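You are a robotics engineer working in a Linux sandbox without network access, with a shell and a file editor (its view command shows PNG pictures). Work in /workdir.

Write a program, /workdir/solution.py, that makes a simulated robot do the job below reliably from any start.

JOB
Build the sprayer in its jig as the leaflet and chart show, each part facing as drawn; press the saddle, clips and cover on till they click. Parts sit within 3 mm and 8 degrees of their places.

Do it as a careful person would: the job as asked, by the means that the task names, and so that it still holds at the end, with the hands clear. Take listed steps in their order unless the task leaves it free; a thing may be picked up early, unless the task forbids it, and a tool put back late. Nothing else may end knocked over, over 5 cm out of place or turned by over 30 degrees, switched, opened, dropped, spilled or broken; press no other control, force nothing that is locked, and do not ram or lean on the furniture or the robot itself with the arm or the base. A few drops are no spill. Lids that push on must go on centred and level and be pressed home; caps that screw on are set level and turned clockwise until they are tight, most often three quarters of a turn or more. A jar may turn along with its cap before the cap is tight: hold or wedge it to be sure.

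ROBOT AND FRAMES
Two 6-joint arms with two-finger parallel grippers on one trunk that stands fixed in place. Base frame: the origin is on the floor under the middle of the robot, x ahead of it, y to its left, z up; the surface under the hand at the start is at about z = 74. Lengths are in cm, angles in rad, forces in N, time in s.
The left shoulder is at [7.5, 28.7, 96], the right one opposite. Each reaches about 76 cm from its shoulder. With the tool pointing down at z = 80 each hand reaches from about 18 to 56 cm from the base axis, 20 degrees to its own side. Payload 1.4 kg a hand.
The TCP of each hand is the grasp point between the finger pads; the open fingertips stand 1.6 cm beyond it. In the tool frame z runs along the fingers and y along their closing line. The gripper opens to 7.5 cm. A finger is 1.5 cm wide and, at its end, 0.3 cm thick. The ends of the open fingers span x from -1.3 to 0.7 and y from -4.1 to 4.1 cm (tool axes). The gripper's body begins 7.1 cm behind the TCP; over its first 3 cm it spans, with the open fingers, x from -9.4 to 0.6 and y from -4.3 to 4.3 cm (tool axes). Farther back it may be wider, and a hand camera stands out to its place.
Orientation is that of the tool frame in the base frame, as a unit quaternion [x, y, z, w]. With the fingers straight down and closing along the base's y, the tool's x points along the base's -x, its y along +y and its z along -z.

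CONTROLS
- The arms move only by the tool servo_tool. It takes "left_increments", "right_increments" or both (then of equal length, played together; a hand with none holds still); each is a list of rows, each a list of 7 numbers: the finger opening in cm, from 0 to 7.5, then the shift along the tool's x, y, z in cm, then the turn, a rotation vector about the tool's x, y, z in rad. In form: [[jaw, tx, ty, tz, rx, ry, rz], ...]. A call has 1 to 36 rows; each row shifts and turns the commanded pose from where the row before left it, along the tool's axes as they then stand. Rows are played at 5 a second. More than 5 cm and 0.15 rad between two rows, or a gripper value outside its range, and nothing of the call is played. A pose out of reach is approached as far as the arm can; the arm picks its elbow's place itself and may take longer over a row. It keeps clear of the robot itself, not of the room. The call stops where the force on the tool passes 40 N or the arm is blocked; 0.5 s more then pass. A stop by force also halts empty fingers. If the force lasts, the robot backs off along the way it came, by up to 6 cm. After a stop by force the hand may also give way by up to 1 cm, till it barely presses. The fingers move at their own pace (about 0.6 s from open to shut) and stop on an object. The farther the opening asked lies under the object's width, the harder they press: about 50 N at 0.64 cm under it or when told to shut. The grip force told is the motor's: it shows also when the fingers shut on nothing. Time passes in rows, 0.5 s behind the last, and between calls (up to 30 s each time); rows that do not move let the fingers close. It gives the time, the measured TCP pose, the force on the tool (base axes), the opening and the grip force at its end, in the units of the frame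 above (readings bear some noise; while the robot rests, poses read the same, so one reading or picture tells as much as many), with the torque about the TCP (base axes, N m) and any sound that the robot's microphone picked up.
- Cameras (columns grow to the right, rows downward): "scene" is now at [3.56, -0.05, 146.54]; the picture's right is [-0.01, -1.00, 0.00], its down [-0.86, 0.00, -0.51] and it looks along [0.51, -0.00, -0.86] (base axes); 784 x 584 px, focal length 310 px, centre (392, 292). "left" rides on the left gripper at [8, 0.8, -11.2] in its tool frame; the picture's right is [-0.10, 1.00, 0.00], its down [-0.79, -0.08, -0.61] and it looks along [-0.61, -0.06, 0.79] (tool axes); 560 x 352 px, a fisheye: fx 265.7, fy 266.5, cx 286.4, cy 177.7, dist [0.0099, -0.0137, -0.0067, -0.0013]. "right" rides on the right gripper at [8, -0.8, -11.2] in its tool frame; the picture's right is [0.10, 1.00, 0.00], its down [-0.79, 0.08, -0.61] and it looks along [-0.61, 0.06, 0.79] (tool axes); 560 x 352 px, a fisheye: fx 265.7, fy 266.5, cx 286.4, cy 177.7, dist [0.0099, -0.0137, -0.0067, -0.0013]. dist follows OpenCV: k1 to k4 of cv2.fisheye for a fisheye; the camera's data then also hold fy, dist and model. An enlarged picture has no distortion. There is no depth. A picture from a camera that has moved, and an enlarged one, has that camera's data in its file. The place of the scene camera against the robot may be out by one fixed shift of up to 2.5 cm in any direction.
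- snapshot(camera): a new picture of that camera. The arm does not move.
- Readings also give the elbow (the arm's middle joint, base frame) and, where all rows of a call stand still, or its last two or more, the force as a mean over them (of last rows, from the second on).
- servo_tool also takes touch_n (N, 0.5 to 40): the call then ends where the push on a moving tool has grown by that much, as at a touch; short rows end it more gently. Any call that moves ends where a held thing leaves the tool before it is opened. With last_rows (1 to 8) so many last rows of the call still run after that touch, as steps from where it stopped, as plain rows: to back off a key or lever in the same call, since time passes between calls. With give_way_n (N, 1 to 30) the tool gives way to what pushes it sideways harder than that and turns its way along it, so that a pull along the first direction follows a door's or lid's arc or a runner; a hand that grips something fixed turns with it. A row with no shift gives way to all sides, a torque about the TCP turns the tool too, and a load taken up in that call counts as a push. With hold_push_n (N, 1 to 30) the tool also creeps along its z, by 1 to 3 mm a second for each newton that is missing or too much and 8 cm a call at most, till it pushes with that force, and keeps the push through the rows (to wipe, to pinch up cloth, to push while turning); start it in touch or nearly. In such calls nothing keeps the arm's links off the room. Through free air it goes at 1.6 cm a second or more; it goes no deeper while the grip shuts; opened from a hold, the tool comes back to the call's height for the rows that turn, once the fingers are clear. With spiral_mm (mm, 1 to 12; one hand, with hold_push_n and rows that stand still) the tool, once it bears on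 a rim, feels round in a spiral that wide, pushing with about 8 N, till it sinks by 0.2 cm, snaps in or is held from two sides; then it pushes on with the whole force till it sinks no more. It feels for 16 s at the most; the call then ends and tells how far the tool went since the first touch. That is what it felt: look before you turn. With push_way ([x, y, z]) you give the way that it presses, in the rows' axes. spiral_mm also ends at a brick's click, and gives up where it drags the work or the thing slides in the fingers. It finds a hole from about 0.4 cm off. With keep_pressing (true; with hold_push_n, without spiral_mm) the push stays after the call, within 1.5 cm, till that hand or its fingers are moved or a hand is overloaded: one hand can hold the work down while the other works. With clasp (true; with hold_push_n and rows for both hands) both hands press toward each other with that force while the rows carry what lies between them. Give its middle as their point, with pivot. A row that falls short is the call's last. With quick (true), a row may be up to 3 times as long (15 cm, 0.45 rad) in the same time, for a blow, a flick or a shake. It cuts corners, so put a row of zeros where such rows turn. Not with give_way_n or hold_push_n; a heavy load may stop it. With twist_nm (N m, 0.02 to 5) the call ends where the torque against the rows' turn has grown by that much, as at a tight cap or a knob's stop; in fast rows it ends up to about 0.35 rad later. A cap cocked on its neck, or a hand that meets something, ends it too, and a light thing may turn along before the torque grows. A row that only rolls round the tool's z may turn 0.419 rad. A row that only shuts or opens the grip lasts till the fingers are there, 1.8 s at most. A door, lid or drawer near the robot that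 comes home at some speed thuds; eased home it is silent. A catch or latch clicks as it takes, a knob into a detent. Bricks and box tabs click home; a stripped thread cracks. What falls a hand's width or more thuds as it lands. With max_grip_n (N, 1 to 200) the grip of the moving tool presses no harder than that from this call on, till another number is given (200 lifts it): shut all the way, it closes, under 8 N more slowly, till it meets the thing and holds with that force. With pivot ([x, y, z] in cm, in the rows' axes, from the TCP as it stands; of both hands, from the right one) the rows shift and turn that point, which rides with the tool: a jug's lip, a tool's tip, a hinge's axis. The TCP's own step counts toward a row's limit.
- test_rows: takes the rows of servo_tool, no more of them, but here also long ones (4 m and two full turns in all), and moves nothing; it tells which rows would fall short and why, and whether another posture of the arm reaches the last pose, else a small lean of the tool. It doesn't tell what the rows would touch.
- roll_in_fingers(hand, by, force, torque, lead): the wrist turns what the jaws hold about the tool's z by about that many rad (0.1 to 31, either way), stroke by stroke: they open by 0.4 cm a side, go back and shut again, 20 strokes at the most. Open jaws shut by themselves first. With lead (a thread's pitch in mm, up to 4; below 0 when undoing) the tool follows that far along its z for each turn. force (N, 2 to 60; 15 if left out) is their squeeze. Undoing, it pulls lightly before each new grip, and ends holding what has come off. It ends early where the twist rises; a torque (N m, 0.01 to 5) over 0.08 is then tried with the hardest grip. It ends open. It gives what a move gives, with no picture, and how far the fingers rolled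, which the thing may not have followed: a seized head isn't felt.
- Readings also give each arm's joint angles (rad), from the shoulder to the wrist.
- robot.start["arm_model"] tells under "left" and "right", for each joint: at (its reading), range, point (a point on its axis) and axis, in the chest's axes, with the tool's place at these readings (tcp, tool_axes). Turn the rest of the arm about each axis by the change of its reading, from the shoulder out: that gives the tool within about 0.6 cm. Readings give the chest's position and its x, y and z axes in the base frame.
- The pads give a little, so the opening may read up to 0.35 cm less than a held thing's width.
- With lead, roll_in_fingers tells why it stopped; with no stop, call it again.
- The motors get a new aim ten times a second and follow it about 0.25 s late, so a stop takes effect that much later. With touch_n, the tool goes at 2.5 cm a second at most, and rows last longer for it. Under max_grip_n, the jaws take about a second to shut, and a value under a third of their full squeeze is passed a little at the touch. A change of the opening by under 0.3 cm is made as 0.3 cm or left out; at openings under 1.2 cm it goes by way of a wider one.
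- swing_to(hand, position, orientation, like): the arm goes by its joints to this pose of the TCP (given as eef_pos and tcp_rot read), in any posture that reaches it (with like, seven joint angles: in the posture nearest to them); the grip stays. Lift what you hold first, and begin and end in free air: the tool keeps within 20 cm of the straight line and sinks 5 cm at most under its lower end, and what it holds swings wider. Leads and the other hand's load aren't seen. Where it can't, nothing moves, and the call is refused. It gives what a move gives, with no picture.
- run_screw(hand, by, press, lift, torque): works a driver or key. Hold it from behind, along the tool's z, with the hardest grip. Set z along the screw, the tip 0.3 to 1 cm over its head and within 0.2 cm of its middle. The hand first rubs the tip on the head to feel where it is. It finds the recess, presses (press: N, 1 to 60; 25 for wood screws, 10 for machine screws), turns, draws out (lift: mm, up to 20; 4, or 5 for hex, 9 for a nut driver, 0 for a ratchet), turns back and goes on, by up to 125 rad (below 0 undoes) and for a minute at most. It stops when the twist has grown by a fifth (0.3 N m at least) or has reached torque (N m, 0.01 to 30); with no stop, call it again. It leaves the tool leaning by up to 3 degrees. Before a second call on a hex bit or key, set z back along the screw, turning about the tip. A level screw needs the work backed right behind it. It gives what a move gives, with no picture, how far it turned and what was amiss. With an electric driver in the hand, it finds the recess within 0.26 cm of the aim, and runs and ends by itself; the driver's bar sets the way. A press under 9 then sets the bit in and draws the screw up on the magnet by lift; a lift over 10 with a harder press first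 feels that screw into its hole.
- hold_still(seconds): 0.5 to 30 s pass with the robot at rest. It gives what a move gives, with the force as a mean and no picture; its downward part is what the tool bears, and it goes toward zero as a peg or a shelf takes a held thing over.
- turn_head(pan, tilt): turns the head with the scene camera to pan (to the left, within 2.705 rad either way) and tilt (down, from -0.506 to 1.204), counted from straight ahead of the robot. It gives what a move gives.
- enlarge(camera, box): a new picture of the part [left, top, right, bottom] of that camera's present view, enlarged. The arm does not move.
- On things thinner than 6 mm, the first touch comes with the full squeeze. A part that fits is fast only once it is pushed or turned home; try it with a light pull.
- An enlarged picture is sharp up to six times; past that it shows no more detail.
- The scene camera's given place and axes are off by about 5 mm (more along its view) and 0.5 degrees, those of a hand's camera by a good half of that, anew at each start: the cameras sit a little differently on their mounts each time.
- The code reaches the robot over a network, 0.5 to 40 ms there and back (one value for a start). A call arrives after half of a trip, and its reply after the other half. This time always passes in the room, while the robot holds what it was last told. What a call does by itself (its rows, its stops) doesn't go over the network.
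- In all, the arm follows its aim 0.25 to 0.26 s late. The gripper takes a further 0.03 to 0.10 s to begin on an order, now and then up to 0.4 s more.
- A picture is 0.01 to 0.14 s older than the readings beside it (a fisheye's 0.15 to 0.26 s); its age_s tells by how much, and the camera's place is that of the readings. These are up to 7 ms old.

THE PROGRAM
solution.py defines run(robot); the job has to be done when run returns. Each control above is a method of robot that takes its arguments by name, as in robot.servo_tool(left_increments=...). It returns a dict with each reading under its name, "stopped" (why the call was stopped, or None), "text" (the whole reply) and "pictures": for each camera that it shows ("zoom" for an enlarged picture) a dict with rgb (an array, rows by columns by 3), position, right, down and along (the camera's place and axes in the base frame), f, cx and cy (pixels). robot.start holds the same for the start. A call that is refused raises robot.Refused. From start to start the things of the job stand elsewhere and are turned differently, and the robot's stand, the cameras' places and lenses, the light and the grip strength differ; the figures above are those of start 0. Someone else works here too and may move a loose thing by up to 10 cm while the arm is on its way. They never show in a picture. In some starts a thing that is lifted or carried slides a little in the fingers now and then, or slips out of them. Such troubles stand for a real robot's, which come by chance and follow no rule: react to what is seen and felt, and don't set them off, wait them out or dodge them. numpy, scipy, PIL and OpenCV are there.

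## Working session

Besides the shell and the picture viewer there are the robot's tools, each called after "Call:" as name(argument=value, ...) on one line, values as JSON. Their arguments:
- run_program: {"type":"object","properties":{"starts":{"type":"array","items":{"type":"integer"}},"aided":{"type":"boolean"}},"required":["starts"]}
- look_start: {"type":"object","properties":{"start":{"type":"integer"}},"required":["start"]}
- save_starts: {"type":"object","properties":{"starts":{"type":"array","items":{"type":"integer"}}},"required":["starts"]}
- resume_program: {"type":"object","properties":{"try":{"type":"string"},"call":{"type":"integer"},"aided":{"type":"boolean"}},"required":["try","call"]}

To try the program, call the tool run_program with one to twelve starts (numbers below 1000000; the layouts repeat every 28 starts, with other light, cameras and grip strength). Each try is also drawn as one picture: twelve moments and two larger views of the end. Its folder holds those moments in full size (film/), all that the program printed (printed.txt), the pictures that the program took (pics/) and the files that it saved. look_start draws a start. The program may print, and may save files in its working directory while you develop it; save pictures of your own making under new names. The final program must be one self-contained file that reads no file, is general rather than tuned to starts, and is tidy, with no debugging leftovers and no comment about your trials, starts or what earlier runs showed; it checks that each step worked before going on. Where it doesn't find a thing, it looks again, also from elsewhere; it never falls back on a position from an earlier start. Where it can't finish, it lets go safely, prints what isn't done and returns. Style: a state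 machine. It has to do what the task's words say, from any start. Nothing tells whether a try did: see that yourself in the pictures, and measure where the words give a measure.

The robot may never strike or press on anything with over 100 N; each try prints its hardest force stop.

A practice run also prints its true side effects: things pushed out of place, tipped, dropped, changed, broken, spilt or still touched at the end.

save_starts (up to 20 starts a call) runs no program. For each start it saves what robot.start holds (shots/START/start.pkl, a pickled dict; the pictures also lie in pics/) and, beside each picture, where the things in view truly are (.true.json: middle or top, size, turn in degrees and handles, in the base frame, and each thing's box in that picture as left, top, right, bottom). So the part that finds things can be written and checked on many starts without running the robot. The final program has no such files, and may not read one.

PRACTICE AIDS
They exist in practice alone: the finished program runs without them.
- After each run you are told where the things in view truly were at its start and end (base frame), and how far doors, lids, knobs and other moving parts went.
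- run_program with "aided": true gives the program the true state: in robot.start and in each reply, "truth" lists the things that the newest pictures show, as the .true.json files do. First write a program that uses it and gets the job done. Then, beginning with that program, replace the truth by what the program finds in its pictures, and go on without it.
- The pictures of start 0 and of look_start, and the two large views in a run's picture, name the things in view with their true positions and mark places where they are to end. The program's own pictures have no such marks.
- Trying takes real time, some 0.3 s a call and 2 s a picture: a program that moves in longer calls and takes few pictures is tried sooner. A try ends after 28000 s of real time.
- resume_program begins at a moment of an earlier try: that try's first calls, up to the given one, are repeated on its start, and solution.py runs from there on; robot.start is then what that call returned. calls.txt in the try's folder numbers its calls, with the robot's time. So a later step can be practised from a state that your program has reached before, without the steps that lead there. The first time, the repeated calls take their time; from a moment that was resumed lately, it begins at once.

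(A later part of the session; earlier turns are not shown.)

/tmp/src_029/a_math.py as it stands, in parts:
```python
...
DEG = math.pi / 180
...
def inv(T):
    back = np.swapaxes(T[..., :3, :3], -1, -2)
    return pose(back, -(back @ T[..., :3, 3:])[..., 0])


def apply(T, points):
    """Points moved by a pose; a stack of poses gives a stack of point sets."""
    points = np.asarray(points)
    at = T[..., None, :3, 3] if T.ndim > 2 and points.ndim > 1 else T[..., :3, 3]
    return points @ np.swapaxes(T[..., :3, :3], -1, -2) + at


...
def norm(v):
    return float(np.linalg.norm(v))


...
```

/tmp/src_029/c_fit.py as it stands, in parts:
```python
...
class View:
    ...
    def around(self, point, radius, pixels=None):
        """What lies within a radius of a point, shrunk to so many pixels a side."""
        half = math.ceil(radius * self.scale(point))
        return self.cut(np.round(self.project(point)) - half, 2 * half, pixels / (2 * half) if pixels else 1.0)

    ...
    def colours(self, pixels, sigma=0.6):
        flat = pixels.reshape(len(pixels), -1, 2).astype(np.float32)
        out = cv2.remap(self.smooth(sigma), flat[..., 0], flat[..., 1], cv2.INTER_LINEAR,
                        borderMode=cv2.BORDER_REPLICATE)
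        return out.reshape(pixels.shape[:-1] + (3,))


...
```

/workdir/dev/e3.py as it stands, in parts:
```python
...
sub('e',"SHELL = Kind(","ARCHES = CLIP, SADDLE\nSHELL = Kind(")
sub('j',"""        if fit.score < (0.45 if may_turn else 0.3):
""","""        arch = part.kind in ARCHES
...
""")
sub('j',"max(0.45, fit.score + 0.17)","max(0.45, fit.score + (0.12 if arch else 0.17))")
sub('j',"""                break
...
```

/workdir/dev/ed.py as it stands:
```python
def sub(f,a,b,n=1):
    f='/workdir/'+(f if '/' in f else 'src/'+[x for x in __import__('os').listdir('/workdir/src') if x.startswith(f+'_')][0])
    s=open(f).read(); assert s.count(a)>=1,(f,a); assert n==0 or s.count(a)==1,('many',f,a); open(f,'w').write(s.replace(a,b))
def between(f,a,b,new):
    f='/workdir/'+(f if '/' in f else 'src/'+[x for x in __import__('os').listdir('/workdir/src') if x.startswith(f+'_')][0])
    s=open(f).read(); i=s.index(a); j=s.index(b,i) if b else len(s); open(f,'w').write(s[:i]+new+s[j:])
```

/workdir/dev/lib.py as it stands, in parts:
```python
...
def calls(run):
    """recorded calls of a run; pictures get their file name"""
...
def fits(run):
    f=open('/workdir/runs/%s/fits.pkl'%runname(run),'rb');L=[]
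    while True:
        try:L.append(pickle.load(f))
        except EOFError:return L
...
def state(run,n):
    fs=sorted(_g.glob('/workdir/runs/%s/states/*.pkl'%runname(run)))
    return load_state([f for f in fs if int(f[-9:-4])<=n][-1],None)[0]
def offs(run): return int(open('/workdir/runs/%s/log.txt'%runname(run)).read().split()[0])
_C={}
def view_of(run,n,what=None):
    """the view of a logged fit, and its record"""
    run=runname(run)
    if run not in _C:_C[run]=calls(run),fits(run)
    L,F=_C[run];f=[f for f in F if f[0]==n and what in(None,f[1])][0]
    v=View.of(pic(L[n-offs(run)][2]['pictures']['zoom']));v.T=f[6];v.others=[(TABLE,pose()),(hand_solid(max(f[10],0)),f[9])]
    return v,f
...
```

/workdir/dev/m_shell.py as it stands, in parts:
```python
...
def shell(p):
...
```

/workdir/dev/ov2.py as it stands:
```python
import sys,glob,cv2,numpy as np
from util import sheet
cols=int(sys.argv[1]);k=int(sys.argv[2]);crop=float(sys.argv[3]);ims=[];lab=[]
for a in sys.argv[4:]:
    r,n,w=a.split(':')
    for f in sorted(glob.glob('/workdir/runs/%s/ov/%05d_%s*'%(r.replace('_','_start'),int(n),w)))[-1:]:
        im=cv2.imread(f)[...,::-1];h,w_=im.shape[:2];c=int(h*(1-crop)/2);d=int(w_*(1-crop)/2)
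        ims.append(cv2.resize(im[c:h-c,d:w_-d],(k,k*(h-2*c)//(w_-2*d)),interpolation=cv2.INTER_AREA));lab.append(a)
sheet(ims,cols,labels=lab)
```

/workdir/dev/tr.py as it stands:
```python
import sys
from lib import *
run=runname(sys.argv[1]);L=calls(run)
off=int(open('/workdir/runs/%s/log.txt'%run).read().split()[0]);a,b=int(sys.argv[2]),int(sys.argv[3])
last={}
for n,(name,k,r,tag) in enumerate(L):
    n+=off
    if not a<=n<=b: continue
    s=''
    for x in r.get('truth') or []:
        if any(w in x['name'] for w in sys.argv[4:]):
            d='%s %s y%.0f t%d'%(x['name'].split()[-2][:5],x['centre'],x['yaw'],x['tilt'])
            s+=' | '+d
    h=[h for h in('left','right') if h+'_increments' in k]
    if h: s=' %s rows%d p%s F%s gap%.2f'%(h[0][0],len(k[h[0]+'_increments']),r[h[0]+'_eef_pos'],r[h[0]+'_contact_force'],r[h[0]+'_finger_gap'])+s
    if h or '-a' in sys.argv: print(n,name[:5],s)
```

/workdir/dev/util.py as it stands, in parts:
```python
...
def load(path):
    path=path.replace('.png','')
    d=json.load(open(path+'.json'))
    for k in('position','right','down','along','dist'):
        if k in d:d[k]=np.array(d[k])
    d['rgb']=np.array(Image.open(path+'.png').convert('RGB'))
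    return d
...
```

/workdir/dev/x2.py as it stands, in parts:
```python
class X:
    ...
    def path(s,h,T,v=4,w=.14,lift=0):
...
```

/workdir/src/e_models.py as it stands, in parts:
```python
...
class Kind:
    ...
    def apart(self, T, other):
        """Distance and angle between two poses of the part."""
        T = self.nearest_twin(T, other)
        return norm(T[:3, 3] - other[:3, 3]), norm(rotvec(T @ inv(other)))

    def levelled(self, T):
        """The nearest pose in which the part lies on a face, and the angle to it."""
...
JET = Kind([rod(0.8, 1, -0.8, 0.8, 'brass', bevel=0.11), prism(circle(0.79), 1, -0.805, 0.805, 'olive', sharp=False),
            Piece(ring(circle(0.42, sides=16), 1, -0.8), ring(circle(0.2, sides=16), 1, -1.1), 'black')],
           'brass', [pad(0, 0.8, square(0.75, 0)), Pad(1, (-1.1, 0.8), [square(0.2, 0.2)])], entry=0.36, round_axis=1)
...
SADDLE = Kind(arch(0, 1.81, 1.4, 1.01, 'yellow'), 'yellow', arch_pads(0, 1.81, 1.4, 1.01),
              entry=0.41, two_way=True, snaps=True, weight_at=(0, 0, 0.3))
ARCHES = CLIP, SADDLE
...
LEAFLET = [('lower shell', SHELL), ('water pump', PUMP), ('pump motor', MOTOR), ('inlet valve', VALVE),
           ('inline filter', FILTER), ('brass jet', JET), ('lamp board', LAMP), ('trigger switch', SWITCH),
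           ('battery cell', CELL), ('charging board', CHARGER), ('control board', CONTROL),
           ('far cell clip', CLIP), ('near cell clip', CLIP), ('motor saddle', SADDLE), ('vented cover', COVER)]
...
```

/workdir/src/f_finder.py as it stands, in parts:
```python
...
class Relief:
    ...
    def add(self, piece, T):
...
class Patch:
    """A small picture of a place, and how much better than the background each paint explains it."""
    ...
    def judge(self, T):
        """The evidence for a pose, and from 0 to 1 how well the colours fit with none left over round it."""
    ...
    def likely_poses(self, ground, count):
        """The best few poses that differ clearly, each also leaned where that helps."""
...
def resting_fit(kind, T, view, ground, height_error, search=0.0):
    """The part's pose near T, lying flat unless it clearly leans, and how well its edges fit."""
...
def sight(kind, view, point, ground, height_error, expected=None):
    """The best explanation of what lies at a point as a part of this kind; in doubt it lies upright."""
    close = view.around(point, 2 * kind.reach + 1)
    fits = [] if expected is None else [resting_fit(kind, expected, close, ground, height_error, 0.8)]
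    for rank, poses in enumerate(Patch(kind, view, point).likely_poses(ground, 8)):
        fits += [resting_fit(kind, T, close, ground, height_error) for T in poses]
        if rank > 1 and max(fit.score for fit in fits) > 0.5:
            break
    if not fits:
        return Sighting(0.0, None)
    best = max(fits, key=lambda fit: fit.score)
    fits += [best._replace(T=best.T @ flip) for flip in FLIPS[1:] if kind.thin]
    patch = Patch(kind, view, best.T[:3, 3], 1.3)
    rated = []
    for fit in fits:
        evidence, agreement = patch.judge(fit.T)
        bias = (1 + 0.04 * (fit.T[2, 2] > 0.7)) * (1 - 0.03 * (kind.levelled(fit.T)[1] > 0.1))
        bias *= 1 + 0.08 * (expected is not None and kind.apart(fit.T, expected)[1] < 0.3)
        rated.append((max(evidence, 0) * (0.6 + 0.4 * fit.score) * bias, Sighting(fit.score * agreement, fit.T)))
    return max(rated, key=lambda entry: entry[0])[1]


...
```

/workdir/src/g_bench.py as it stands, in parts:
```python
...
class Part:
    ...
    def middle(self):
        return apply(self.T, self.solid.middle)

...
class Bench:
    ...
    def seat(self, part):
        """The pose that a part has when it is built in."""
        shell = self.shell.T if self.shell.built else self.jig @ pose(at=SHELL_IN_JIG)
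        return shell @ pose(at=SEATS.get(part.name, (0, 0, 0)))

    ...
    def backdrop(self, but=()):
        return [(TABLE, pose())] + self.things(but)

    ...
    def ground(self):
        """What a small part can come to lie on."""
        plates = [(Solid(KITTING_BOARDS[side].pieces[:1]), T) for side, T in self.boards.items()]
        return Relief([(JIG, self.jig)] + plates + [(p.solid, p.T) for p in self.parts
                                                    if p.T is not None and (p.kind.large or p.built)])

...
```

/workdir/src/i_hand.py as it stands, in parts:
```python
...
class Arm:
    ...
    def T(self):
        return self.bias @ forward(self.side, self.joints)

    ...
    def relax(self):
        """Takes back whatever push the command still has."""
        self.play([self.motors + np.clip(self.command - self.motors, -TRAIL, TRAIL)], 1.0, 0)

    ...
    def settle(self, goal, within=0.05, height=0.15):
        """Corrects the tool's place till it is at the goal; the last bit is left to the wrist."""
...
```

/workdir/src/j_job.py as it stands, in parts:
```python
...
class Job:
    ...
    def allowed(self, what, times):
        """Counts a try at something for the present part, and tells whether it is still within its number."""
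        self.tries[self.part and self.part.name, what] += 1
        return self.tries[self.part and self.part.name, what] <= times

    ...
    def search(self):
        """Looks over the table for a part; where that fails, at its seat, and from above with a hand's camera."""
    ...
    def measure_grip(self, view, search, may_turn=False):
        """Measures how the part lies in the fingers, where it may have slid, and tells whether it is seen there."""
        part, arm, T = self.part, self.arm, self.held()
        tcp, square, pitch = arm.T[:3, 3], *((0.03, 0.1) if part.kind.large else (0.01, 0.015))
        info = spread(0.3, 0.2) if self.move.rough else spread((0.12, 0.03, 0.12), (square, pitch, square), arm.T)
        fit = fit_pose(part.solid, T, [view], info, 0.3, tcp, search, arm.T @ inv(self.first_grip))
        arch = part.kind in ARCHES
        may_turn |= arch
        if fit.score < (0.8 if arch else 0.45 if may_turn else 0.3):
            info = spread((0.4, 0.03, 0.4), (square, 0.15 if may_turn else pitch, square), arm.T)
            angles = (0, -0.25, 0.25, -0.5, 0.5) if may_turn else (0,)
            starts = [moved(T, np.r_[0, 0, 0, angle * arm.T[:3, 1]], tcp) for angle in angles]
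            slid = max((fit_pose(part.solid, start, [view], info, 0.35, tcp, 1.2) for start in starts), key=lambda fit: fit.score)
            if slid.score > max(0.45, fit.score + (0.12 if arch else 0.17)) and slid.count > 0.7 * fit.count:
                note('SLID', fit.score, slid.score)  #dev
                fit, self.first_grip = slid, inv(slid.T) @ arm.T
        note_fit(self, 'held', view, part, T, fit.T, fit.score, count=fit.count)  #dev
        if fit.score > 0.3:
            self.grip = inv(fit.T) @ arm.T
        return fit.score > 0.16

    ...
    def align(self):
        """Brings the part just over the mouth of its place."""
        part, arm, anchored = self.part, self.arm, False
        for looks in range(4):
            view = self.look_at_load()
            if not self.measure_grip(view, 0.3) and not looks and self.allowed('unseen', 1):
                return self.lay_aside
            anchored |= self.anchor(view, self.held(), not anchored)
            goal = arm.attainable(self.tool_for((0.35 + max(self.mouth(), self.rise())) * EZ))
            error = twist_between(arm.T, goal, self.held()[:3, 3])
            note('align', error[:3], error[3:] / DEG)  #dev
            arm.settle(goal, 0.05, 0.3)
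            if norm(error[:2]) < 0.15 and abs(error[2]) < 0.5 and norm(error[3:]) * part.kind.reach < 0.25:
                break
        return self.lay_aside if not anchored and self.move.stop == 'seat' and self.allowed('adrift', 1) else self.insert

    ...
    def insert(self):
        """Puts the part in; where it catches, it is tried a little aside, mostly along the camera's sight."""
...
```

```bash
cd /workdir/dev; python3 - <<'EOF'
from ed import *
sub('j','''        arch = part.kind in ARCHES
        may_turn |= arch
        if fit.score < (0.8 if arch else 0.45 if may_turn else 0.3):''','''        if fit.score < (0.45 if may_turn else 0.3):''')
sub('j',"fit.score + (0.12 if arch else 0.17))","fit.score + 0.17)")
EOF
cat > /tmp/t3.py <<'EOF'
import sys;sys.path.insert(0,'/workdir/dev')
from lib import *
for n in (981,983,985):
    v,f=view_of('032_start58',n,'sight');j=state('032_start58',n);b=j.bench;kind=SADDLE;T=f[3]
    close=v.around(T[:3,3],2*kind.reach+1);g=b.ground()
    fs=[resting_fit(kind,T,close,g,.15,.8)]
    for poses in Patch(kind,v,T[:3,3]).likely_poses(g,8): fs+=[resting_fit(kind,S,close,g,.15) for S in poses]
    best=max(fs,key=lambda f:f.score);pa=Patch(kind,v,best.T[:3,3],1.3)
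    print(n,[('up%.2f'%x.T[2,2],round(x.score,2),round(x.count),round(pa.judge(x.T)[0])) for x in fs])
print([np.round(l[2],1) for l in SADDLE.lies])
EOF
python3 /tmp/t3.py; sed -n 176,225p ../src/e_models.py
```

```text
981 [('up-0.75', np.float64(0.17), 165, -814), ('up1.00', np.float64(0.32), 144, 1232), ('up-1.00', np.float64(0.31), 159, 624), ('up-0.87', np.float64(0.26), 123, 1101), ('up-0.10', np.float64(0.27), 87, 515), ('up0.60', np.float64(0.27), 87, 777), ('up0.07', np.float64(0.28), 71, 457), ('up-0.63', np.float64(0.17), 97, 675)]
983 [('up0.97', np.float64(0.46), 89, 895), ('up1.00', np.float64(0.66), 97, 2204), ('up-0.00', np.float64(0.48), 200, 2204), ('up-1.00', np.float64(0.8), 120, 2240), ('up0.08', np.float64(0.63), 124, 2288), ('up0.11', np.float64(0.31), 161, 2025), ('up1.00', np.float64(0.17), 112, 1464), ('up0.00', np.float64(0.21), 176, 1672)]
985 [('up1.00', np.float64(0.68), 116, 2247), ('up1.00', np.float64(0.7), 118, 2247), ('up-0.00', np.float64(0.47), 181, 2265), ('up0.00', np.float64(0.6), 123, 2280), ('up-1.00', np.float64(0.87), 139, 2321), ('up-1.00', np.float64(0.87), 139, 2321), ('up-0.00', np.float64(0.25), 168, 1962), ('up-0.00', np.float64(0.22), 184, 1682), ('up0.97', np.float64(0.28), 127, 1406)]
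[array([0., 0., 1.]), array([-0.,  0., -1.]), array([1., 0., 0.]), array([0., 1., 0.])]

class Kind:
    """What is known of a sort of part: its shape, where to hold it, its symmetry and how it can lie."""

    def __init__(self, pieces, paint, pads, entry, round_axis=None, two_way=False, snaps=False,
                 weight_at=(0, 0, 0), press_at=(), solid_pieces=0):
        self.solid = pieces if isinstance(pieces, Solid) else Solid(pieces)
        self.paint, self.pads, self.entry = PAINT[paint], pads, entry
        self.round_axis, self.snaps = round_axis, snaps
        self.weight_at = np.array(weight_at, float)
        self.press_at = press_at or [(0, 0, self.solid.hi[2])]
        self.reach = np.linalg.norm(self.solid.corners, axis=1).max()
        self.large, self.thin = bool(self.reach > 8), bool(min(self.solid.hi - self.solid.lo) < 0.55)
        self.flat_axis = np.argmin(self.solid.hi - self.solid.lo)
        self.body = Solid(pieces[:solid_pieces]) if solid_pieces else self.solid
        rolls = np.eye(3)[None] if round_axis is None else spin(round_axis, np.arange(24) * np.pi / 12)
        self.twins = pose(np.concatenate([rolls, rolls @ rz(np.pi)]) if two_way else rolls)
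        downs = []
        for down in (-EZ,) if self.large else (-EZ, EZ, -EX, EX, -EY, EY):
            if not any((self.twins[:, :3, :3] @ down @ other > 0.99).any() for other in downs):
                downs.append(down)
        self.lies = [aligning(down, -EZ) for down in downs]

    def lying(self, rot, at=(0, 0, 0)):
        """The pose with this turn in which the part's lowest corner is as high as the point."""
        return pose(rot, at - EZ * (self.solid.corners @ rot[2]).min())

    @functools.cache
    def ways_to_lie(self):
        """All poses on a level surface that look different, in steps of 15 degrees."""
        poses = []
        for lie, yaw in itertools.product(self.lies, np.arange(24) * np.pi / 12):
            T = self.lying(rz(yaw) @ lie)
            looks = (T @ self.twins)[:, :3, :3]
            if all((looks * other[:3, :3]).sum((1, 2)).max() < 2.99 for other in poses):
                poses.append(T)
        return poses

    def nearest_twin(self, T, other):
        """The pose that looks like T and is turned least from the other."""
        twins = T @ self.twins
        T = twins[(twins[:, :3, :3] * other[:3, :3]).sum((1, 2)).argmax()]
        if self.round_axis is None:
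            return T
        axis = self.round_axis
        return pose(aligning(other[:3, axis], T[:3, axis]) @ other[:3, :3], T[:3, 3])

    def apart(self, T, other):
        """Distance and angle between two poses of the part."""
        T = self.nearest_twin(T, other)
```

```bash
cd /workdir/dev; cat > t_sight.py <<'EOF'
import sys
from lib import *
import lib,re
out=[]
for d in sorted(_ for a in sys.argv[2:] for _ in glob.glob('/workdir/runs/%s*'%a)):
    run=d.split('/')[-1];L=calls(run);seen=set();last=-9
    for f in fits(run):
        if f[1]!='sight' or f[0] in seen or f[3] is None: continue
        seen.add(f[0]);n=f[0];kind=dict(LEAFLET)[f[2]]
        second=n-last<=3;last=n
        if kind.large or kind.thin or second or f[6][2,2]>-0.4: continue
        v,_=view_of(run,n,'sight');j=state(run,n);b=j.bench;T=f[3];v.others=b.backdrop([j.part])+v.others[-1:]
        tr=[x for x in L[n-offs(run)][2].get('truth') or [] if x['name'] in f[2]]
        if not tr: continue
        x=min(tr,key=lambda x:norm(x['centre']-T[:3,3]))
        close=v.around(T[:3,3],2*kind.reach+1);g=b.ground()
        fs=[(-1,resting_fit(kind,T,close,g,.15,.8))]
        for rank,poses in enumerate(Patch(kind,v,T[:3,3]).likely_poses(g,8)): fs+=[(rank,resting_fit(kind,S,close,g,.15)) for S in poses]
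        best=max((f for _,f in fs),key=lambda f:f.score);pa=Patch(kind,v,best.T[:3,3],1.3)
        out.append((run,n,f[2],x,T,[(r,q.T,q.score,q.count,*pa.judge(q.T)) for r,q in fs]))
    lib._C.clear()
pickle.dump(out,open('/tmp/sights%s.pkl'%sys.argv[1],'wb'));print(len(out))
EOF
export OMP_NUM_THREADS=1; (python3 t_sight.py 1 032_start3 032_start4 032_start56 029_start1 & python3 t_sight.py 2 032_start58 032_start59 032_start6 029_start3 029_start4; wait) 2>&1 | tail -5
```

```text
116
126
```

```bash
cd /workdir/dev; cat > t_sight2.py <<'EOF'
from lib import *
S=pickle.load(open('/tmp/sights1.pkl','rb'))+pickle.load(open('/tmp/sights2.pkl','rb'))
def choose(kind,T,fs,w,stop):
    use=[]
    for k,f in enumerate(fs):
        use.append(f)
        if f[0]>1 and (k+1==len(fs) or fs[k+1][0]!=f[0]) and max(u[2] for u in use)>stop: break
    def rate(f):
        r,P,score,count,ev,ag=f
        bias=(1+.04*(P[2,2]>.7))*(1-.03*(kind.levelled(P)[1]>.1))*(1+.08*(kind.apart(P,T)[1]<.3))
        return max(ev,0)*(1-w+w*score)*bias
    return max(use,key=rate)
def err(kind,P,x):
    if kind.round_axis is None:
        e=abs(math.acos(np.clip(P[2,2],-1,1))/DEG-x['tilt'])
        if x['tilt']<45:
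            dy=(math.atan2(P[1,0],P[0,0])/DEG-90-x['yaw']+180)%360-180
            if len(kind.twins)==2: dy=(dy+90)%180-90
            e=max(e,abs(dy))
        return e
    a=P[:3,kind.round_axis];dy=(math.atan2(a[1],a[0])/DEG-(180 if kind.round_axis else 90)-x['yaw']+180)%360-180
    return abs((dy+90)%180-90 if len(kind.twins)==48 or kind is JET else dy)
for w,stop in((.4,.5),(.4,9),(.6,.8),(.8,.8),(1,.8),(.8,9)):
    bad=[]
    for run,n,name,x,T,fs in S:
        kind=dict(LEAFLET)[name];f=choose(kind,T,fs,w,stop);e=err(kind,f[1],x)
        if e>9: bad.append('%s:%d %s %d'%(run[1:3]+run[9:],n,name.split()[-1],e))
    print(w,stop,len(bad),bad)
EOF
python3 t_sight2.py
```

```text
0.4 0.5 6 ['2915:844 saddle 20', '2915:849 saddle 29', '2918:710 clip 69', '2932:108 pump 156', '2942:188 valve 118', '3258:981 saddle 179']
0.4 9 6 ['2915:844 saddle 20', '2915:849 saddle 29', '2918:710 clip 31', '2932:108 pump 156', '2942:188 valve 118', '3258:981 saddle 179']
0.6 0.8 4 ['2915:844 saddle 20', '2918:710 clip 69', '2942:188 valve 118', '3258:981 saddle 179']
0.8 0.8 3 ['2915:844 saddle 20', '2918:710 clip 71', '3258:981 saddle 179']
1 0.8 3 ['2915:844 saddle 20', '2918:710 clip 71', '3258:981 saddle 179']
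0.8 9 3 ['2915:844 saddle 20', '2918:710 clip 31', '3258:981 saddle 179']
```

```bash
cd /workdir/dev; python3 - <<'EOF'
from ed import *
sub('f','''    """The best explanation of what lies at a point as a part of this kind; in doubt it lies upright."""
    close = view.around(point, 2 * kind.reach + 1)
''','''    """The best explanation of what lies at a point as a part of this kind; in doubt it lies upright, or as expected.

    A part is only expected in a near view, where its edges tell more than its colours.
    """
    close, edge_share = view.around(point, 2 * kind.reach + 1), 0.4 if expected is None else 0.8
''')
sub('f',"max(fit.score for fit in fits) > 0.5:\n            break\n    if not fits","max(fit.score for fit in fits) > max(0.5, edge_share):\n            break\n    if not fits")
sub('f',"(0.6 + 0.4 * fit.score) * bias","(1 - edge_share * (1 - fit.score)) * bias")
sub('j','''            arm.settle(goal, 0.05, 0.3)
            if norm(error[:2]) < 0.15''','''            if looks and error[2] < -0.85 and self.allowed('held up', 2):
                arm.relax()
                return self.lay_aside
            arm.settle(goal, 0.05, 0.3)
            if norm(error[:2]) < 0.15''')
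EOF
grep -h -B1 -A0 "align \[" ../runs/032*/log.txt ../runs/029*/log.txt | grep -c align; for f in ../runs/032*/log.txt ../runs/029*/log.txt; do awk -v f=$f '/^[0-9]+ t=/{k=0;st=$0} /^    align /{k++; z=$4; gsub(/]/,"",z); if(k>1&&z+0<-0.6) print substr(f,9,12),st,$0}' $f; done | cut -c1-140; awk '/plan battery cell/{c++} /accept trigger switch/{p=1} /accept battery cell/{p=0} p' ../runs/032_start58/log.txt | grep -vE "REPLY|step|base|faced|sight|reach|gap" | cut -c1-140 | head -70
```

```text
663
032_start58/ 364 t=544 real=747 align lamp board     align [-0.22 0.31 -0.83] [0.56 0.90 0.14]
032_start58/ 1002 t=1433 real=1835 align motor saddle     align [-0.37 0.18 -1.03] [0.57 1.75 -0.67]
032_start58/ 1002 t=1433 real=1835 align motor saddle     align [-0.54 0.24 -1.03] [0.46 1.54 -0.12]
032_start58/ 1002 t=1433 real=1835 align motor saddle     align [-0.71 0.27 -1.03] [0.75 1.57 -0.11]
029_start0/l 413 t=600 real=903 align trigger switch     align [-0.28 -0.23 -1.00] [-0.55 0.47 0.19]
029_start40/ 257 t=380 real=571 align inlet valve     align [-0.12 0.01 -0.68] [-0.57 0.40 0.06]
443 t=641 real=877 accept trigger switch
    FINAL trigger switch [0.16 0.07 -0.02] yaw 179 tilt 0
443 t=641 real=877 choose trigger switch
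443 t=641 real=877 plan battery cell
    L w6.5 c2.0 [46.74 -1.87 77.20] t19 az-75 r0 sl4.7 -> [53.10 10.52 79.47] t23 az-90 r0 sl3.9 seat
443 t=641 real=880 approach battery cell
456 t=666 real=900 grasp battery cell
    459 held 0.82 [0.03 0.00 -0.11] [-0.50 0.00 0.20] n252 s-0.3%
459 t=669 real=904 carry battery cell
460 t=672 real=907 align battery cell
    461 held 0.91 [0.009 -0.001 -0.025] [-0.20 -0.00 -0.00] n251 s-0.4%
    align [-0.02 -0.33 -0.91] [0.00 -0.03 -0.79]
    468 held 0.90 [-0.013 0.002 0.007] [-0.00 0.00 0.10] n251 s-0.4%
    align [-0.10 -0.15 -0.29] [-0.00 0.49 0.18]
    474 held 0.89 [-0.022 0.003 0.017] [0.00 -0.00 -0.10] n249 s-0.3%
    align [0.10 0.09 0.31] [0.001 -0.085 -0.025]
477 t=686 real=928 insert battery cell
    480 held 0.70 [0.016 -0.002 -0.005] [0.10 -0.00 -0.10] n226 s-0.3%
    inserted rise 0.06 [0.12 -0.02 0.09]
480 t=690 real=933 release battery cell
    released 7.33 [0.22 -0.11 0.13]
    TRUTH battery cell [0.48 0.06 0.13] yaw 0 tilt 3
484 t=696 real=939 check battery cell
    489 placed0 0.89 [0.29 -0.04 0.11] [0.00 -2.40 0.50] n494 s-0.3%
    CHECK battery cell 0.31 2.40
    492 placed0 0.82 [0.28 -0.02 0.14] [0.00 -2.40 0.40] n747 s-0.2%
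    CHECK battery cell 0.32 2.44
492 t=706 real=955 mend battery cell
492 t=706 real=955 press battery cell
    press left [53.45 9.98 80.91] t15 az0 r0 sl3.0
    touch [0.010 0.030 0.029] [2.40 -1.10 0.40]
    push 4 [0.08 -0.00 1.60] [-0.40 1.20 4.30] 0
    TRUTH battery cell [0.48 0.06 0.13] yaw 0 tilt 2
504 t=724 real=972 check battery cell
    509 placed0 0.70 [0.30 -0.04 0.09] [0.00 -3.00 0.40] n525 s-0.6%
    CHECK battery cell 0.31 3.02
    512 placed0 0.72 [0.29 -0.04 0.11] [0.00 -2.40 0.30] n775 s-0.4%
    CHECK battery cell 0.32 2.46
512 t=738 real=991 mend battery cell
512 t=738 real=991 press battery cell
    press left [53.35 9.99 80.92] t21 az-99 r5 sl3.3
    touch [0.02 0.15 0.03] [-2.70 0.60 1.00]
    push 4 [-0.03 0.19 1.64] [-1.80 0.50 5.30] 0
    TRUTH battery cell [0.38 0.06 0.13] yaw 0 tilt 2
526 t=760 real=1011 check battery cell
    531 placed0 0.82 [0.30 -0.04 0.10] [0.00 -2.40 0.20] n513 s-0.3%
    CHECK battery cell 0.32 2.44
    534 placed0 0.74 [0.30 -0.04 0.11] [0.00 -2.40 0.20] n774 s-0.4%
    CHECK battery cell 0.32 2.44
534 t=773 real=1027 mend battery cell
534 t=773 real=1027 press battery cell
    press left [53.34 9.94 80.91] t21 az54 r5 sl3.3
    touch [0.050 0.059 0.076] [1.80 -1.80 2.50]
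    push 4 [-0.03 0.10 1.66] [-2.70 0.50 3.60] 0
    TRUTH battery cell [0.38 0.06 0.13] yaw 0 tilt 2
545 t=790 real=1042 check battery cell
    550 placed0 0.80 [0.30 -0.02 0.13] [0.00 -2.30 0.20] n513 s-0.4%
    CHECK battery cell 0.32 2.31
    553 placed0 0.73 [0.30 -0.03 0.12] [0.00 -2.30 0.20] n774 s-0.4%
    CHECK battery cell 0.32 2.34
553 t=802 real=1058 mend battery cell
553 t=802 real=1058 plan battery cell
    L w6.5 c2.5 [53.32 10.18 80.20] t28 az-85 r2 sl7.1 -> [53.10 10.03 80.10] t23 az-90 r0 sl6.0 seat
553 t=802 real=1061 approach battery cell
564 t=820 real=1077 grasp battery cell
    567 held 0.78 [0.07 -0.03 -0.11] [0.30 0.00 0.20] n239 s-0.3%
567 t=823 real=1082 carry battery cell
568 t=825 real=1084 align battery cell
    569 held 0.82 [-0.001 -0.000 -0.007] [0.10 0.00 -0.10] n239 s-0.3%
    align [-0.06 -0.13 -0.83] [0.00 -0.29 -0.66]
```

```bash
cd /workdir/dev; python3 - <<'EOF'
from ed import *
sub('j',"if looks and error[2] < -0.85 and","if looks > 1 and error[2] < -0.7 and")
EOF
cat > brief.sh <<'EOF'
#!/bin/bash
# brief.sh RUN from-pattern to-pattern
awk "/$2/{p=1} /$3/{if(p&&n++>0)exit} p" /workdir/runs/${1/_/_start}/log.txt | grep -E "^    [LR] w|TRUTH|CHECK|FINAL|inserted|STOPPED|NO PLAN|SLID|survey|(mend|press|pinch|let_go|lay_aside|recover|search) [a-z ]*$" | grep -vE "${4:-xxxx}" | sed -E 's/ real=[0-9]+//; s/ +/ /g; s/\b0\.([0-9])/.\1/g' | cut -c1-125
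EOF
chmod +x brief.sh; ./brief.sh 032_60 "accept lamp" "accept near" | head -120
```

```text
 FINAL lamp board [.14 .12 .03] yaw 0 tilt 0
 R w2.8 c19.5 [34.21 -27.02 75.88] t0 az149 r0 sl21.0 -> [38.00 3.30 75.88] t0 az-90 r0 sl4.0 table
 TRUTH trigger switch [-19.49 -7.04 -4.02] yaw 91 tilt 90
 L w2.8 c16.6 [38.01 4.20 75.88] t0 az-115 r0 sl9.5 -> [41.00 29.00 76.68] t0 az-105 r0 sl19.0 table
 TRUTH trigger switch [-17.13 18.31 -3.22] yaw 76 tilt 90
 L w2.8 c17.4 [41.05 29.66 76.66] t4 az-122 r1 sl15.9 -> [41.28 29.49 76.75] t8 az-120 r0 sl13.9 table
 TRUTH trigger switch [-17.03 18.01 -3.22] yaw 62 tilt 90
 L w2.8 c11.7 [40.62 28.34 76.61] t37 az60 r0 sl23.1 -> [40.21 30.37 76.60] t52 az-60 r0 sl25.0 table
 TRUTH trigger switch [-17.34 18.50 -2.42] yaw 123 tilt 0
 L w2.8 c2.2 [40.64 29.34 77.34] t24 az-61 r0 sl21.1 -> [57.61 10.60 79.98] t23 az-1 r0 sl2.7 seat
 inserted rise .00 [-.015 .035 .025]
 TRUTH trigger switch [.09 .10 -.02] yaw 180 tilt 0
 CHECK trigger switch .07 1.62
 FINAL trigger switch [.09 .10 -.02] yaw 180 tilt 0
 L w6.5 c1.7 [53.98 25.26 76.22] t0 az94 r0 sl4.6 -> [52.56 14.47 79.48] t15 az-90 r0 sl4.5 seat
 inserted rise .00 [-.064 -.002 .079]
 TRUTH battery cell [.04 .10 .03] yaw 0 tilt 5
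 CHECK battery cell .04 .08
 FINAL battery cell [.04 .10 .03] yaw 0 tilt 5
 R w0.2 c4.4 [45.43 -28.31 78.25] t38 az97 r0 sl11.4 -> [47.71 9.27 80.10] t37 az90 r0 sl3.4 seat
 inserted rise .00 [.06 .17 1.04]
 inserted rise .00 [.03 .18 1.05]
 inserted rise .00 [.03 -.07 1.01]
 inserted rise .00 [-.04 .09 1.02]
 inserted rise .00 [.08 .06 .96]
 inserted rise .00 [-.05 .55 1.01]
 inserted rise .00 [-.02 -.50 .30]
 TRUTH charging board [.045 .068 .083] yaw 0 tilt 4
 CHECK charging board .08 4.24
 FINAL charging board [.045 .068 .083] yaw 0 tilt 4
 R w0.2 c4.8 [37.98 -21.05 78.34] t30 az7 r0 sl27.9 -> [49.05 7.41 80.20] t30 az-1 r0 sl2.1 seat
 inserted rise .00 [-.06 -.05 .99]
 inserted rise .00 [.21 .06 .74]
 inserted rise .00 [-.15 .06 .58]
 TRUTH control board [.12 .16 .48] yaw -1 tilt 7
 CHECK control board .47 7.12
 CHECK control board .47 7.11
816 t=1137 mend control board
816 t=1137 press control board
 TRUTH control board [.22 .16 .48] yaw -1 tilt 7
 CHECK control board .47 7.06
 CHECK control board .47 7.08
838 t=1170 mend control board
838 t=1170 press control board
 TRUTH control board [.22 .16 .48] yaw -1 tilt 7
 CHECK control board .47 7.03
 CHECK control board .47 7.05
855 t=1203 mend control board
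855 t=1203 press control board
 TRUTH control board [.22 .16 .48] yaw -1 tilt 7
 CHECK control board .47 7.14
 CHECK control board .47 7.11
877 t=1234 mend control board
 L w0.2 c3.3 [55.07 7.39 80.91] t30 az-2 r1 sl6.3 -> [55.27 7.38 80.16] t23 az-1 r0 sl3.4 seat
 inserted rise .00 [.11 -.02 .30]
 TRUTH control board [.12 .16 .08] yaw 0 tilt 3
 CHECK control board .07 2.72
 FINAL control board [.12 .16 .08] yaw 0 tilt 3
 R w2.7 c11.3 [39.10 -43.92 76.12] t0 az-98 r0 sl13.1 -> [41.00 -33.00 76.92] t0 az-105 r0 sl18.6 table
 TRUTH far cell clip [-9.63 -17.64 -3.32] yaw 46 tilt 93
 R w2.7 c7.1 [40.67 -34.19 76.96] t37 az76 r0 sl16.5 -> [52.49 14.13 79.77] t53 az-0 r0 sl1.2 seat
942 t=1328 let_go far cell clip
 R w2.7 c9.1 [39.95 -32.67 77.00] t37 az67 r0 sl20.9 -> [52.49 14.13 79.77] t53 az-0 r0 sl1.2 seat
 STOPPED Stopped('stopped in row 9 (right hand): the held thing left the tool; the commanded pose is now the measured one') g
958 t=1350 recover far cell clip
960 t=1353 search far cell clip
 survey: jig [55.84 6.54] boards [1, -1] missing []
 R w2.7 c15.9 [47.89 -28.71 77.33] t30 az110 r0 sl4.3 -> [40.62 -31.59 76.84] t49 az-75 r0 sl20.7 table
 TRUTH far cell clip [-9.63 -17.64 -3.32] yaw 46 tilt 93
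 R w2.7 c10.5 [41.38 -33.59 76.98] t11 az109 r1 sl17.3 -> [37.83 3.70 76.12] t0 az-120 r0 sl2.8 table
 TRUTH far cell clip [-15.83 -9.84 -3.92] yaw 62 tilt 90
 L w2.7 c5.7 [37.50 3.12 76.35] t38 az62 r0 sl4.6 -> [52.49 14.13 79.77] t53 az-0 r0 sl20.0 seat
 SLID .49 .64
 inserted rise .25 [.06 .11 .30]
 TRUTH far cell clip [.17 .06 .18] yaw 180 tilt 0
 CHECK far cell clip .14 1.22
1056 t=1487 press far cell clip
 TRUTH far cell clip [.17 .06 -.02] yaw 180 tilt 0
 CHECK far cell clip .01 1.39
 FINAL far cell clip [.17 .06 -.02] yaw 180 tilt 0
 L w2.7 c8.0 [43.08 -4.28 77.23] t42 az30 r18 sl3.4 -> [49.27 14.15 79.78] t53 az-0 r0 sl22.9 seat
 L w2.7 c10.2 [43.40 -3.68 76.95] t31 az-38 r31 sl15.5 -> [40.83 27.70 76.93] t0 az-120 r0 sl16.2 table
 SLID .55 .73
 TRUTH near cell clip [3.18 .06 -.02] yaw 180 tilt 0
 L w2.7 c5.0 [40.51 26.57 76.99] t38 az62 r0 sl21.6 -> [49.48 14.15 79.76] t53 az-0 r0 sl22.7 seat
 SLID .58 .76
 inserted rise .25 [-.08 .10 .36]
 TRUTH near cell clip [-.05 .08 .18] yaw 180 tilt 18
 CHECK near cell clip .20 19.62
1134 t=1606 mend near cell clip
1134 t=1606 press near cell clip
 TRUTH near cell clip [-.052 -.024 -.017] yaw 181 tilt 0
 CHECK near cell clip .01 .63
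 FINAL near cell clip [-.052 -.024 -.017] yaw 181 tilt 0
 L w3.6 c15.4 [49.16 35.55 76.93] t15 az98 r14 sl5.6 -> [38.00 -.16 76.08] t8 az-90 r0 sl8.6 table
 TRUTH motor saddle [-23.78 -13.45 -3.96] yaw 2 tilt 90
 R w3.6 c10.9 [37.89 -1.63 75.94] t45 az91 r0 sl19.4 -> [49.29 -2.07 77.61] t45 az105 r0 sl4.7 table
 TRUTH motor saddle [-12.27 -14.25 -2.56] yaw 15 tilt 0
 L w1.2 c3.8 [46.68 -1.66 77.65] t30 az15 r0 sl6.6 -> [59.28 13.29 80.21] t30 az-1 r0 sl5.1 seat
 inserted rise .25 [-.11 .00 .31]
 TRUTH motor saddle [.10 .06 .14] yaw 0 tilt 0
 CHECK motor saddle .17 .53
1230 t=1750 press motor saddle
 TRUTH motor saddle [.10 .06 .04] yaw 0 tilt 0
 CHECK motor saddle .04 .47
 FINAL motor saddle [.10 .06 .04] yaw 0 tilt 0
 R w1.5 c3.9 [59.39 -25.71 76.32] t37 az8 r0 sl11.1 -> [52.08 7.50 80.27] t38 az-1 r0 sl2.3 seat
 inserted rise .40 [-.06 -.04 .24]
 TRUTH vented cover [.10 .07 .21] yaw 0 tilt 0
 CHECK vented cover .20 .18
1285 t=1835 press vented cover
 TRUTH vented cover [.20 .07 .21] yaw 0 tilt 0
 TRUTH vented cover [.10 .07 .01] yaw 0 tilt 0
 CHECK vented cover .06 .53
 FINAL vented cover [.10 .07 .01] yaw 0 tilt 0
```

```bash
cd /workdir/dev; cat > m_tries.py <<'EOF'
import sys,glob,re,collections
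C=collections.defaultdict(list)
for d in sorted(_ for a in sys.argv[1:] for _ in glob.glob('/workdir/runs/%s*'%a)):
    cur=None;mv=''
    for l in open(d+'/log.txt'):
        if re.match(r'    [LR] w',l): mv=l.split()[0]+l.split()[1][1:]+re.search(r'(seat|slot|block|table|aside)',l)[1][:2]
        m=re.match(r'\d+ t=\d+ real=\d+ (\w+) (.*)',l)
        if m:
            if cur: C[cur[0]].append(cur[1:]+[m[1]])
            cur=[m[2],d.split('start')[1],mv,0] if m[1]=='insert' else None
        if cur and 'inserted rise' in l: cur[3]+=1
for k,v in C.items(): print('%-15s n%d'%(k,len(v)),' '.join('%s:%s:%d%s'%(r,mv,n,'' if e=='release' else '!') for r,mv,n,e in v if n!=1))
EOF
python3 m_tries.py 029 032; awk '/align charging board/{p=1} /release charging board/{if(p)exit} p' ../runs/032_start60/log.txt | grep -vE "REPLY|step|push" | cut -c1-110 | head -24; python3 tr.py 032_start60 682 690 charging shell | cut -c1-200
```

```text
lower shell     n19 
water pump      n19 32:L3.5se:2 59:L2.6se:2
pump motor      n19 
inlet valve     n19 34:L2.2se:2 59:L1.8se:2
inline filter   n19 39:R3.2se:2
brass jet       n17 
lamp board      n28 34:R0.2se:3 38:R0.2se:2 59:R3.4se:7! 60:L0.2se:2
trigger switch  n17 18:L2.8se:7!
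battery cell    n17 
charging board  n16 37:R0.2se:3 60:R0.2se:7 68:R0.2se:4
control board   n18 34:R0.2se:4 58:R0.2se:3 60:R0.2se:3
far cell clip   n22 15:L2.7se:7 38:R2.7se:2 38:L2.7se:2
near cell clip  n23 18:L2.7se:7! 18:L2.7se:3 19:L2.7se:7! 19:L2.7se:7!
motor saddle    n21 0:L3.6se:7! 42:L3.6se:7! 38:L3.6se:7! 58:L1.2se:3 58:L1.2se:4! 58:L1.2se:3 59:L3.6se:4
vented cover    n15 0:R1.5se:4 18:R1.5se:2
610 t=878 real=1134 align charging board
    611 held 0.64 [-0.002 -0.012 -0.069] [0.10 -0.30 -0.10] n88 s-0.1%
    612 base 0.71 [0.02 0.28 0.13] [0.80 0.20 -0.20] n924 s-0.1%
    align [-0.10 0.47 -0.89] [0.58 0.52 -0.24]
    618 held 0.69 [0.012 0.011 0.025] [-0.20 0.10 0.20] n77 s0.0%
    618 base 0.76 [-0.005 -0.041 -0.047] [-0.10 -0.00 -0.10] n472 s-0.0%
    align [0.11 0.06 -0.05] [0.40 -0.40 -0.16]
623 t=888 real=1149 insert charging board
    630 held 0.73 [0.011 0.007 0.015] [-0.10 0.00 -0.10] n65 s0.1%
    630 base 0.77 [0.02 -0.08 -0.10] [-0.20 0.00 -0.10] n461 s-0.0%
    inserted rise 0.00 [0.06 0.17 1.04]
    647 held 0.70 [-0.005 -0.010 -0.004] [0.10 -0.00 -0.10] n67 s0.0%
    647 base 0.75 [-0.028 0.056 0.007] [-0.000 0.000 0.000] n477 s0.0%
    inserted rise 0.00 [0.03 0.18 1.05]
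    662 held 0.72 [-0.010 0.000 -0.009] [0.000 -0.000 -0.000] n60 s0.0%
    662 base 0.76 [0.009 -0.021 -0.022] [0.10 0.10 -0.00] n463 s-0.0%
    inserted rise 0.00 [0.03 -0.07 1.01]
    677 held 0.61 [-0.005 -0.001 -0.005] [0.00 -0.00 0.10] n62 s0.0%
    677 base 0.76 [-0.10 0.01 0.02] [0.00 0.00 0.20] n467 s-0.0%
    inserted rise 0.00 [-0.04 0.09 1.02]
    691 held 0.63 [-0.015 0.010 -0.006] [-0.20 -0.00 -0.10] n67 s0.0%
    691 base 0.78 [0.084 0.040 -0.010] [-0.20 -0.10 -0.10] n453 s0.0%
    inserted rise 0.00 [0.08 0.06 0.96]
    704 held 0.72 [-0.003 -0.003 -0.003] [0.10 -0.00 -0.10] n71 s0.0%
682 servo  r rows2 p[47.39, 10.04, 82.25] F[-1.5, -1.2, -0.4] gap0.03 | lower [55.7, 7.0, 77.3] y-90 t0 | charg [47.6, 12.0, 79.2] y-91 t1
683 servo  r rows2 p[47.59, 10.07, 82.41] F[-6.1, -5.1, 0.0] gap0.03 | lower [55.7, 7.0, 77.3] y-90 t0 | charg [47.7, 12.1, 79.4] y-91 t2
684 servo  r rows5 p[47.56, 10.0, 82.05] F[-1.8, -1.5, 2.0] gap0.03 | lower [55.7, 7.0, 77.3] y-90 t0 | charg [47.6, 12.1, 79.1] y-91 t1
685 servo  r rows5 p[47.59, 10.03, 81.76] F[-1.1, 0.4, 2.3] gap0.03 | lower [55.7, 7.0, 77.3] y-90 t0 | charg [47.6, 12.2, 78.8] y-91 t2
686 servo  r rows6 p[47.62, 10.11, 81.74] F[-2.7, -1.6, 1.0] gap0.03 | lower [55.8, 7.0, 77.3] y-91 t0 | charg [47.6, 12.3, 78.8] y-90 t2
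687 servo  r rows2 p[47.65, 10.03, 81.77] F[-1.7, -1.2, 0.1] gap0.03 | lower [55.8, 7.0, 77.3] y-91 t0 | charg [47.6, 12.2, 78.8] y-90 t2
688 servo  r rows5 p[47.65, 10.06, 81.76] F[0.3, 1.5, 2.0] gap0.03 | lower [55.8, 7.0, 77.3] y-91 t0 | charg [47.6, 12.2, 78.8] y-90 t2
689 servo  r rows6 p[47.63, 10.08, 81.69] F[0.1, 0.1, 3.5] gap0.03 | lower [55.8, 7.0, 77.3] y-91 t0 | charg [47.6, 12.3, 78.8] y-91 t2
690 servo  r rows6 p[47.61, 10.07, 81.63] F[1.0, -0.2, 5.0] gap0.03 | lower [55.8, 7.0, 77.3] y-91 t0 | charg [47.6, 12.3, 78.8] y-91 t3
```

```bash
cd /workdir/dev; awk '/plan charging board/{p=1} /align charging board/{if(p)exit} p' ../runs/032_start60/log.txt | grep -vE "REPLY|step|push" | cut -c1-110 | head -24; ls ../runs/032_start60/ov | grep -E "^00(59|60|61)"; python3 - <<'EOF'
from lib import *
for run in ['032_start60','032_start68','032_start37','032_start56','032_start41','032_start39','032_start38','032_start59','032_start58']:
    L=calls(run);o=offs(run);out=[]
    for name in ('charging board','control board','lamp board'):
        F=[f for f in fits(run) if f[2]==name and f[4] is not None]
        B=[f for f in fits(run) if f[1]=='base']
        # last held fit before first insert result, error against truth relative to the shell
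        for f in F:
            if f[1]!='held': continue
            tr={x['name']:x for x in L[f[0]-o][2].get('truth') or []}
            if name in tr and 'lower shell' in tr and abs(tr[name]['centre'][2]-79.5)<1.2 and any(b[0]==f[0] for b in B):
                j=state(run,f[0]);b=[b for b in B if b[0]==f[0]][-1]
                if norm((f[4]-j.bench.seat(j.part))[:2,3])>1.5: continue
                T=b[3]@inv(b[4])@f[4]
                e=apply(T,j.part.solid.middle)-j.bench.shell.middle()-(np.array(tr[name]['centre'])-tr['lower shell']['centre'])
                out.append('%s %s %s'%(name[:4],'LR'[j.arm.side<0],e.round(2)));break
    print(run[9:],' | '.join(out))
EOF
```

```text
594 t=851 real=1110 plan charging board
    R w0.2 c4.4 [45.43 -28.31 78.25] t38 az97 r0 sl11.4 -> [47.71 9.27 80.10] t37 az90 r0 sl3.4 seat
594 t=851 real=1111 approach charging board
    597 sight 0.34 [-0.53 0.17 0.00] [-0.30 0.50 0.30]  s0.0%
    599 sight 0.38 [0.036 0.000 -0.008] [0.10 -0.00 -0.20]  s0.0%
    reach [0.17 0.04 0.09] [0.70 0.80 -1.40] open 1.80
606 t=870 real=1126 grasp charging board
    gap 0.03 0.16 F [-0.50 -0.70 0.00]
    609 held 0.62 [0.13 0.01 0.11] [-0.00 0.50 0.20] n89 s0.3%
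609 t=874 real=1130 carry charging board
00591_base.jpg
00594_base.jpg
00594_placed0.jpg
00594_placed1.jpg
00597_sight.jpg
00599_sight.jpg
00609_held.jpg
00611_held.jpg
00612_base.jpg
00618_base.jpg
00618_held.jpg
60 char R [-0.03 -0.41  0.04] | cont R [-0.17 -0.05  0.06] | lamp L [ 0.22 -0.08 -0.05]
68 char R [-0.24 -0.47 -0.26] | cont R [-0.12 -0.08 -0.01] | lamp L [ 0.33 -0.03 -0.27]
37 char R [ 0.01 -0.35  0.05] | cont R [-0.15 -0.03  0.03] | lamp L [ 0.09 -0.15 -0.09]
56 char R [-0.01  0.22 -0.27] | cont R [ 0.2   0.1  -0.06] | lamp R [ 0.   -0.19 -0.2 ]
41 char R [-0.15 -0.12  0.05] | cont R [-0.11 -0.08 -0.08] | lamp R [ 0.45  0.16 -0.29]
39 char R [-0.06 -0.03 -0.07] | cont R [-0.23 -0.01 -0.  ] | lamp R [ 0.36  0.01 -0.18]
38 char R [-0.18 -0.17 -0.04] | cont R [ 0.1  -0.06  0.13] | lamp R [ 0.31  0.05 -0.23]
59 char R [-0.16 -0.11 -0.26] | cont R [-0.07 -0.19 -0.05] | lamp R [ 0.14  0.22 -0.03]
58 char R [-0.04 -0.2  -0.11] | cont R [-0.22 -0.07  0.02] | lamp L [ 0.7  -0.22  0.03]
```

```bash
cd /workdir/dev; grep -h -A6 "grasp lamp board" ../runs/032_start58/log.txt ../runs/032_start41/log.txt | grep held; python3 ov2.py 3 430 1.0 032_60:599:sight 032_60:609:held 032_60:618:held 032_58:$(grep -A12 "align lamp board" ../runs/032_start58/log.txt | grep -m1 held | awk '{print $1}'):held 032_41:$(grep -A12 "align lamp board" ../runs/032_start41/log.txt | grep held | tail -1 | awk '{print $1}'):held 032_60:$(grep -A12 "align control board" ../runs/032_start60/log.txt | grep -m1 held | awk '{print $1}'):held; grep -n "^CHARGER" -A14 ../src/e_models.py | cut -c1-200
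```

```text
    363 held 0.49 [0.029 -0.026 -0.038] [-0.20 -0.10 -0.40] n84 s-0.1%
    365 held 0.26 [0.010 -0.009 -0.002] [0.10 0.10 0.10] n85 s-0.0%
    406 held 0.70 [-0.078 -0.010 -0.031] [0.00 -0.20 -0.10] n78 s0.1%
    408 held 0.69 [-0.002 -0.001 0.007] [-0.000 0.000 0.000] n81 s0.2%
    436 held 0.71 [0.13 0.04 -0.04] [0.00 0.40 0.30] n142 s-0.4%
    438 held 0.67 [0.002 0.002 -0.031] [0.10 0.10 0.00] n143 s-0.5%
287:CHARGER = Kind([box((-0.08, 0.08), (-2, 2), (-1.3, 1.3), 'red'),
288-                box((-0.39, -0.08), (-0.45, 0.45), (0.02, 0.77), 'silver', bevel=0.03),
289-                box((-0.22, -0.08), (0.81, 1.2), (0.28, 0.74), 'black')],
290-               'red', [pad(0, 0.08, square(2.0, 1.3)), pad(1, 2.0, square(0, 1.3))], entry=1.25)
291-CONTROL = Kind([box((-3.5, 3.5), (-0.08, 0.08), (-1.3, 1.3), 'green'),
292-                box((0.61, 1.81), (0.08, 0.3), (-0.16, 0.86), 'black', bevel=0.02),
293-                box((-1.36, -0.67), (0.08, 0.34), (-0.12, 0.52), 'silver', bevel=0.03),
294-                box((-2.38, -1.88), (0.08, 0.355), (-0.15, 0.49), 'cream', bevel=0.02)],
295-               'green', [pad(1, 0.08, square(3.5, 1.3)), pad(0, 3.5, square(0, 1.3))], entry=1.25)
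296-CLIP = Kind(arch(1, 1.36, 0.945, 0.84, 'teal'), 'teal', arch_pads(1, 1.36, 0.945, 0.84),
297-            entry=0.4, two_way=True, snaps=True, weight_at=(0, 0, 0.2))
298-SADDLE = Kind(arch(0, 1.81, 1.4, 1.01, 'yellow'), 'yellow', arch_pads(0, 1.81, 1.4, 1.01),
299-              entry=0.41, two_way=True, snaps=True, weight_at=(0, 0, 0.3))
300-ARCHES = CLIP, SADDLE
301-SHELL = Kind(shell_solid(), 'grey', handle_pads((-1.6, 0)), entry=2.1, weight_at=(3.0, 1.7, -1.0))
```

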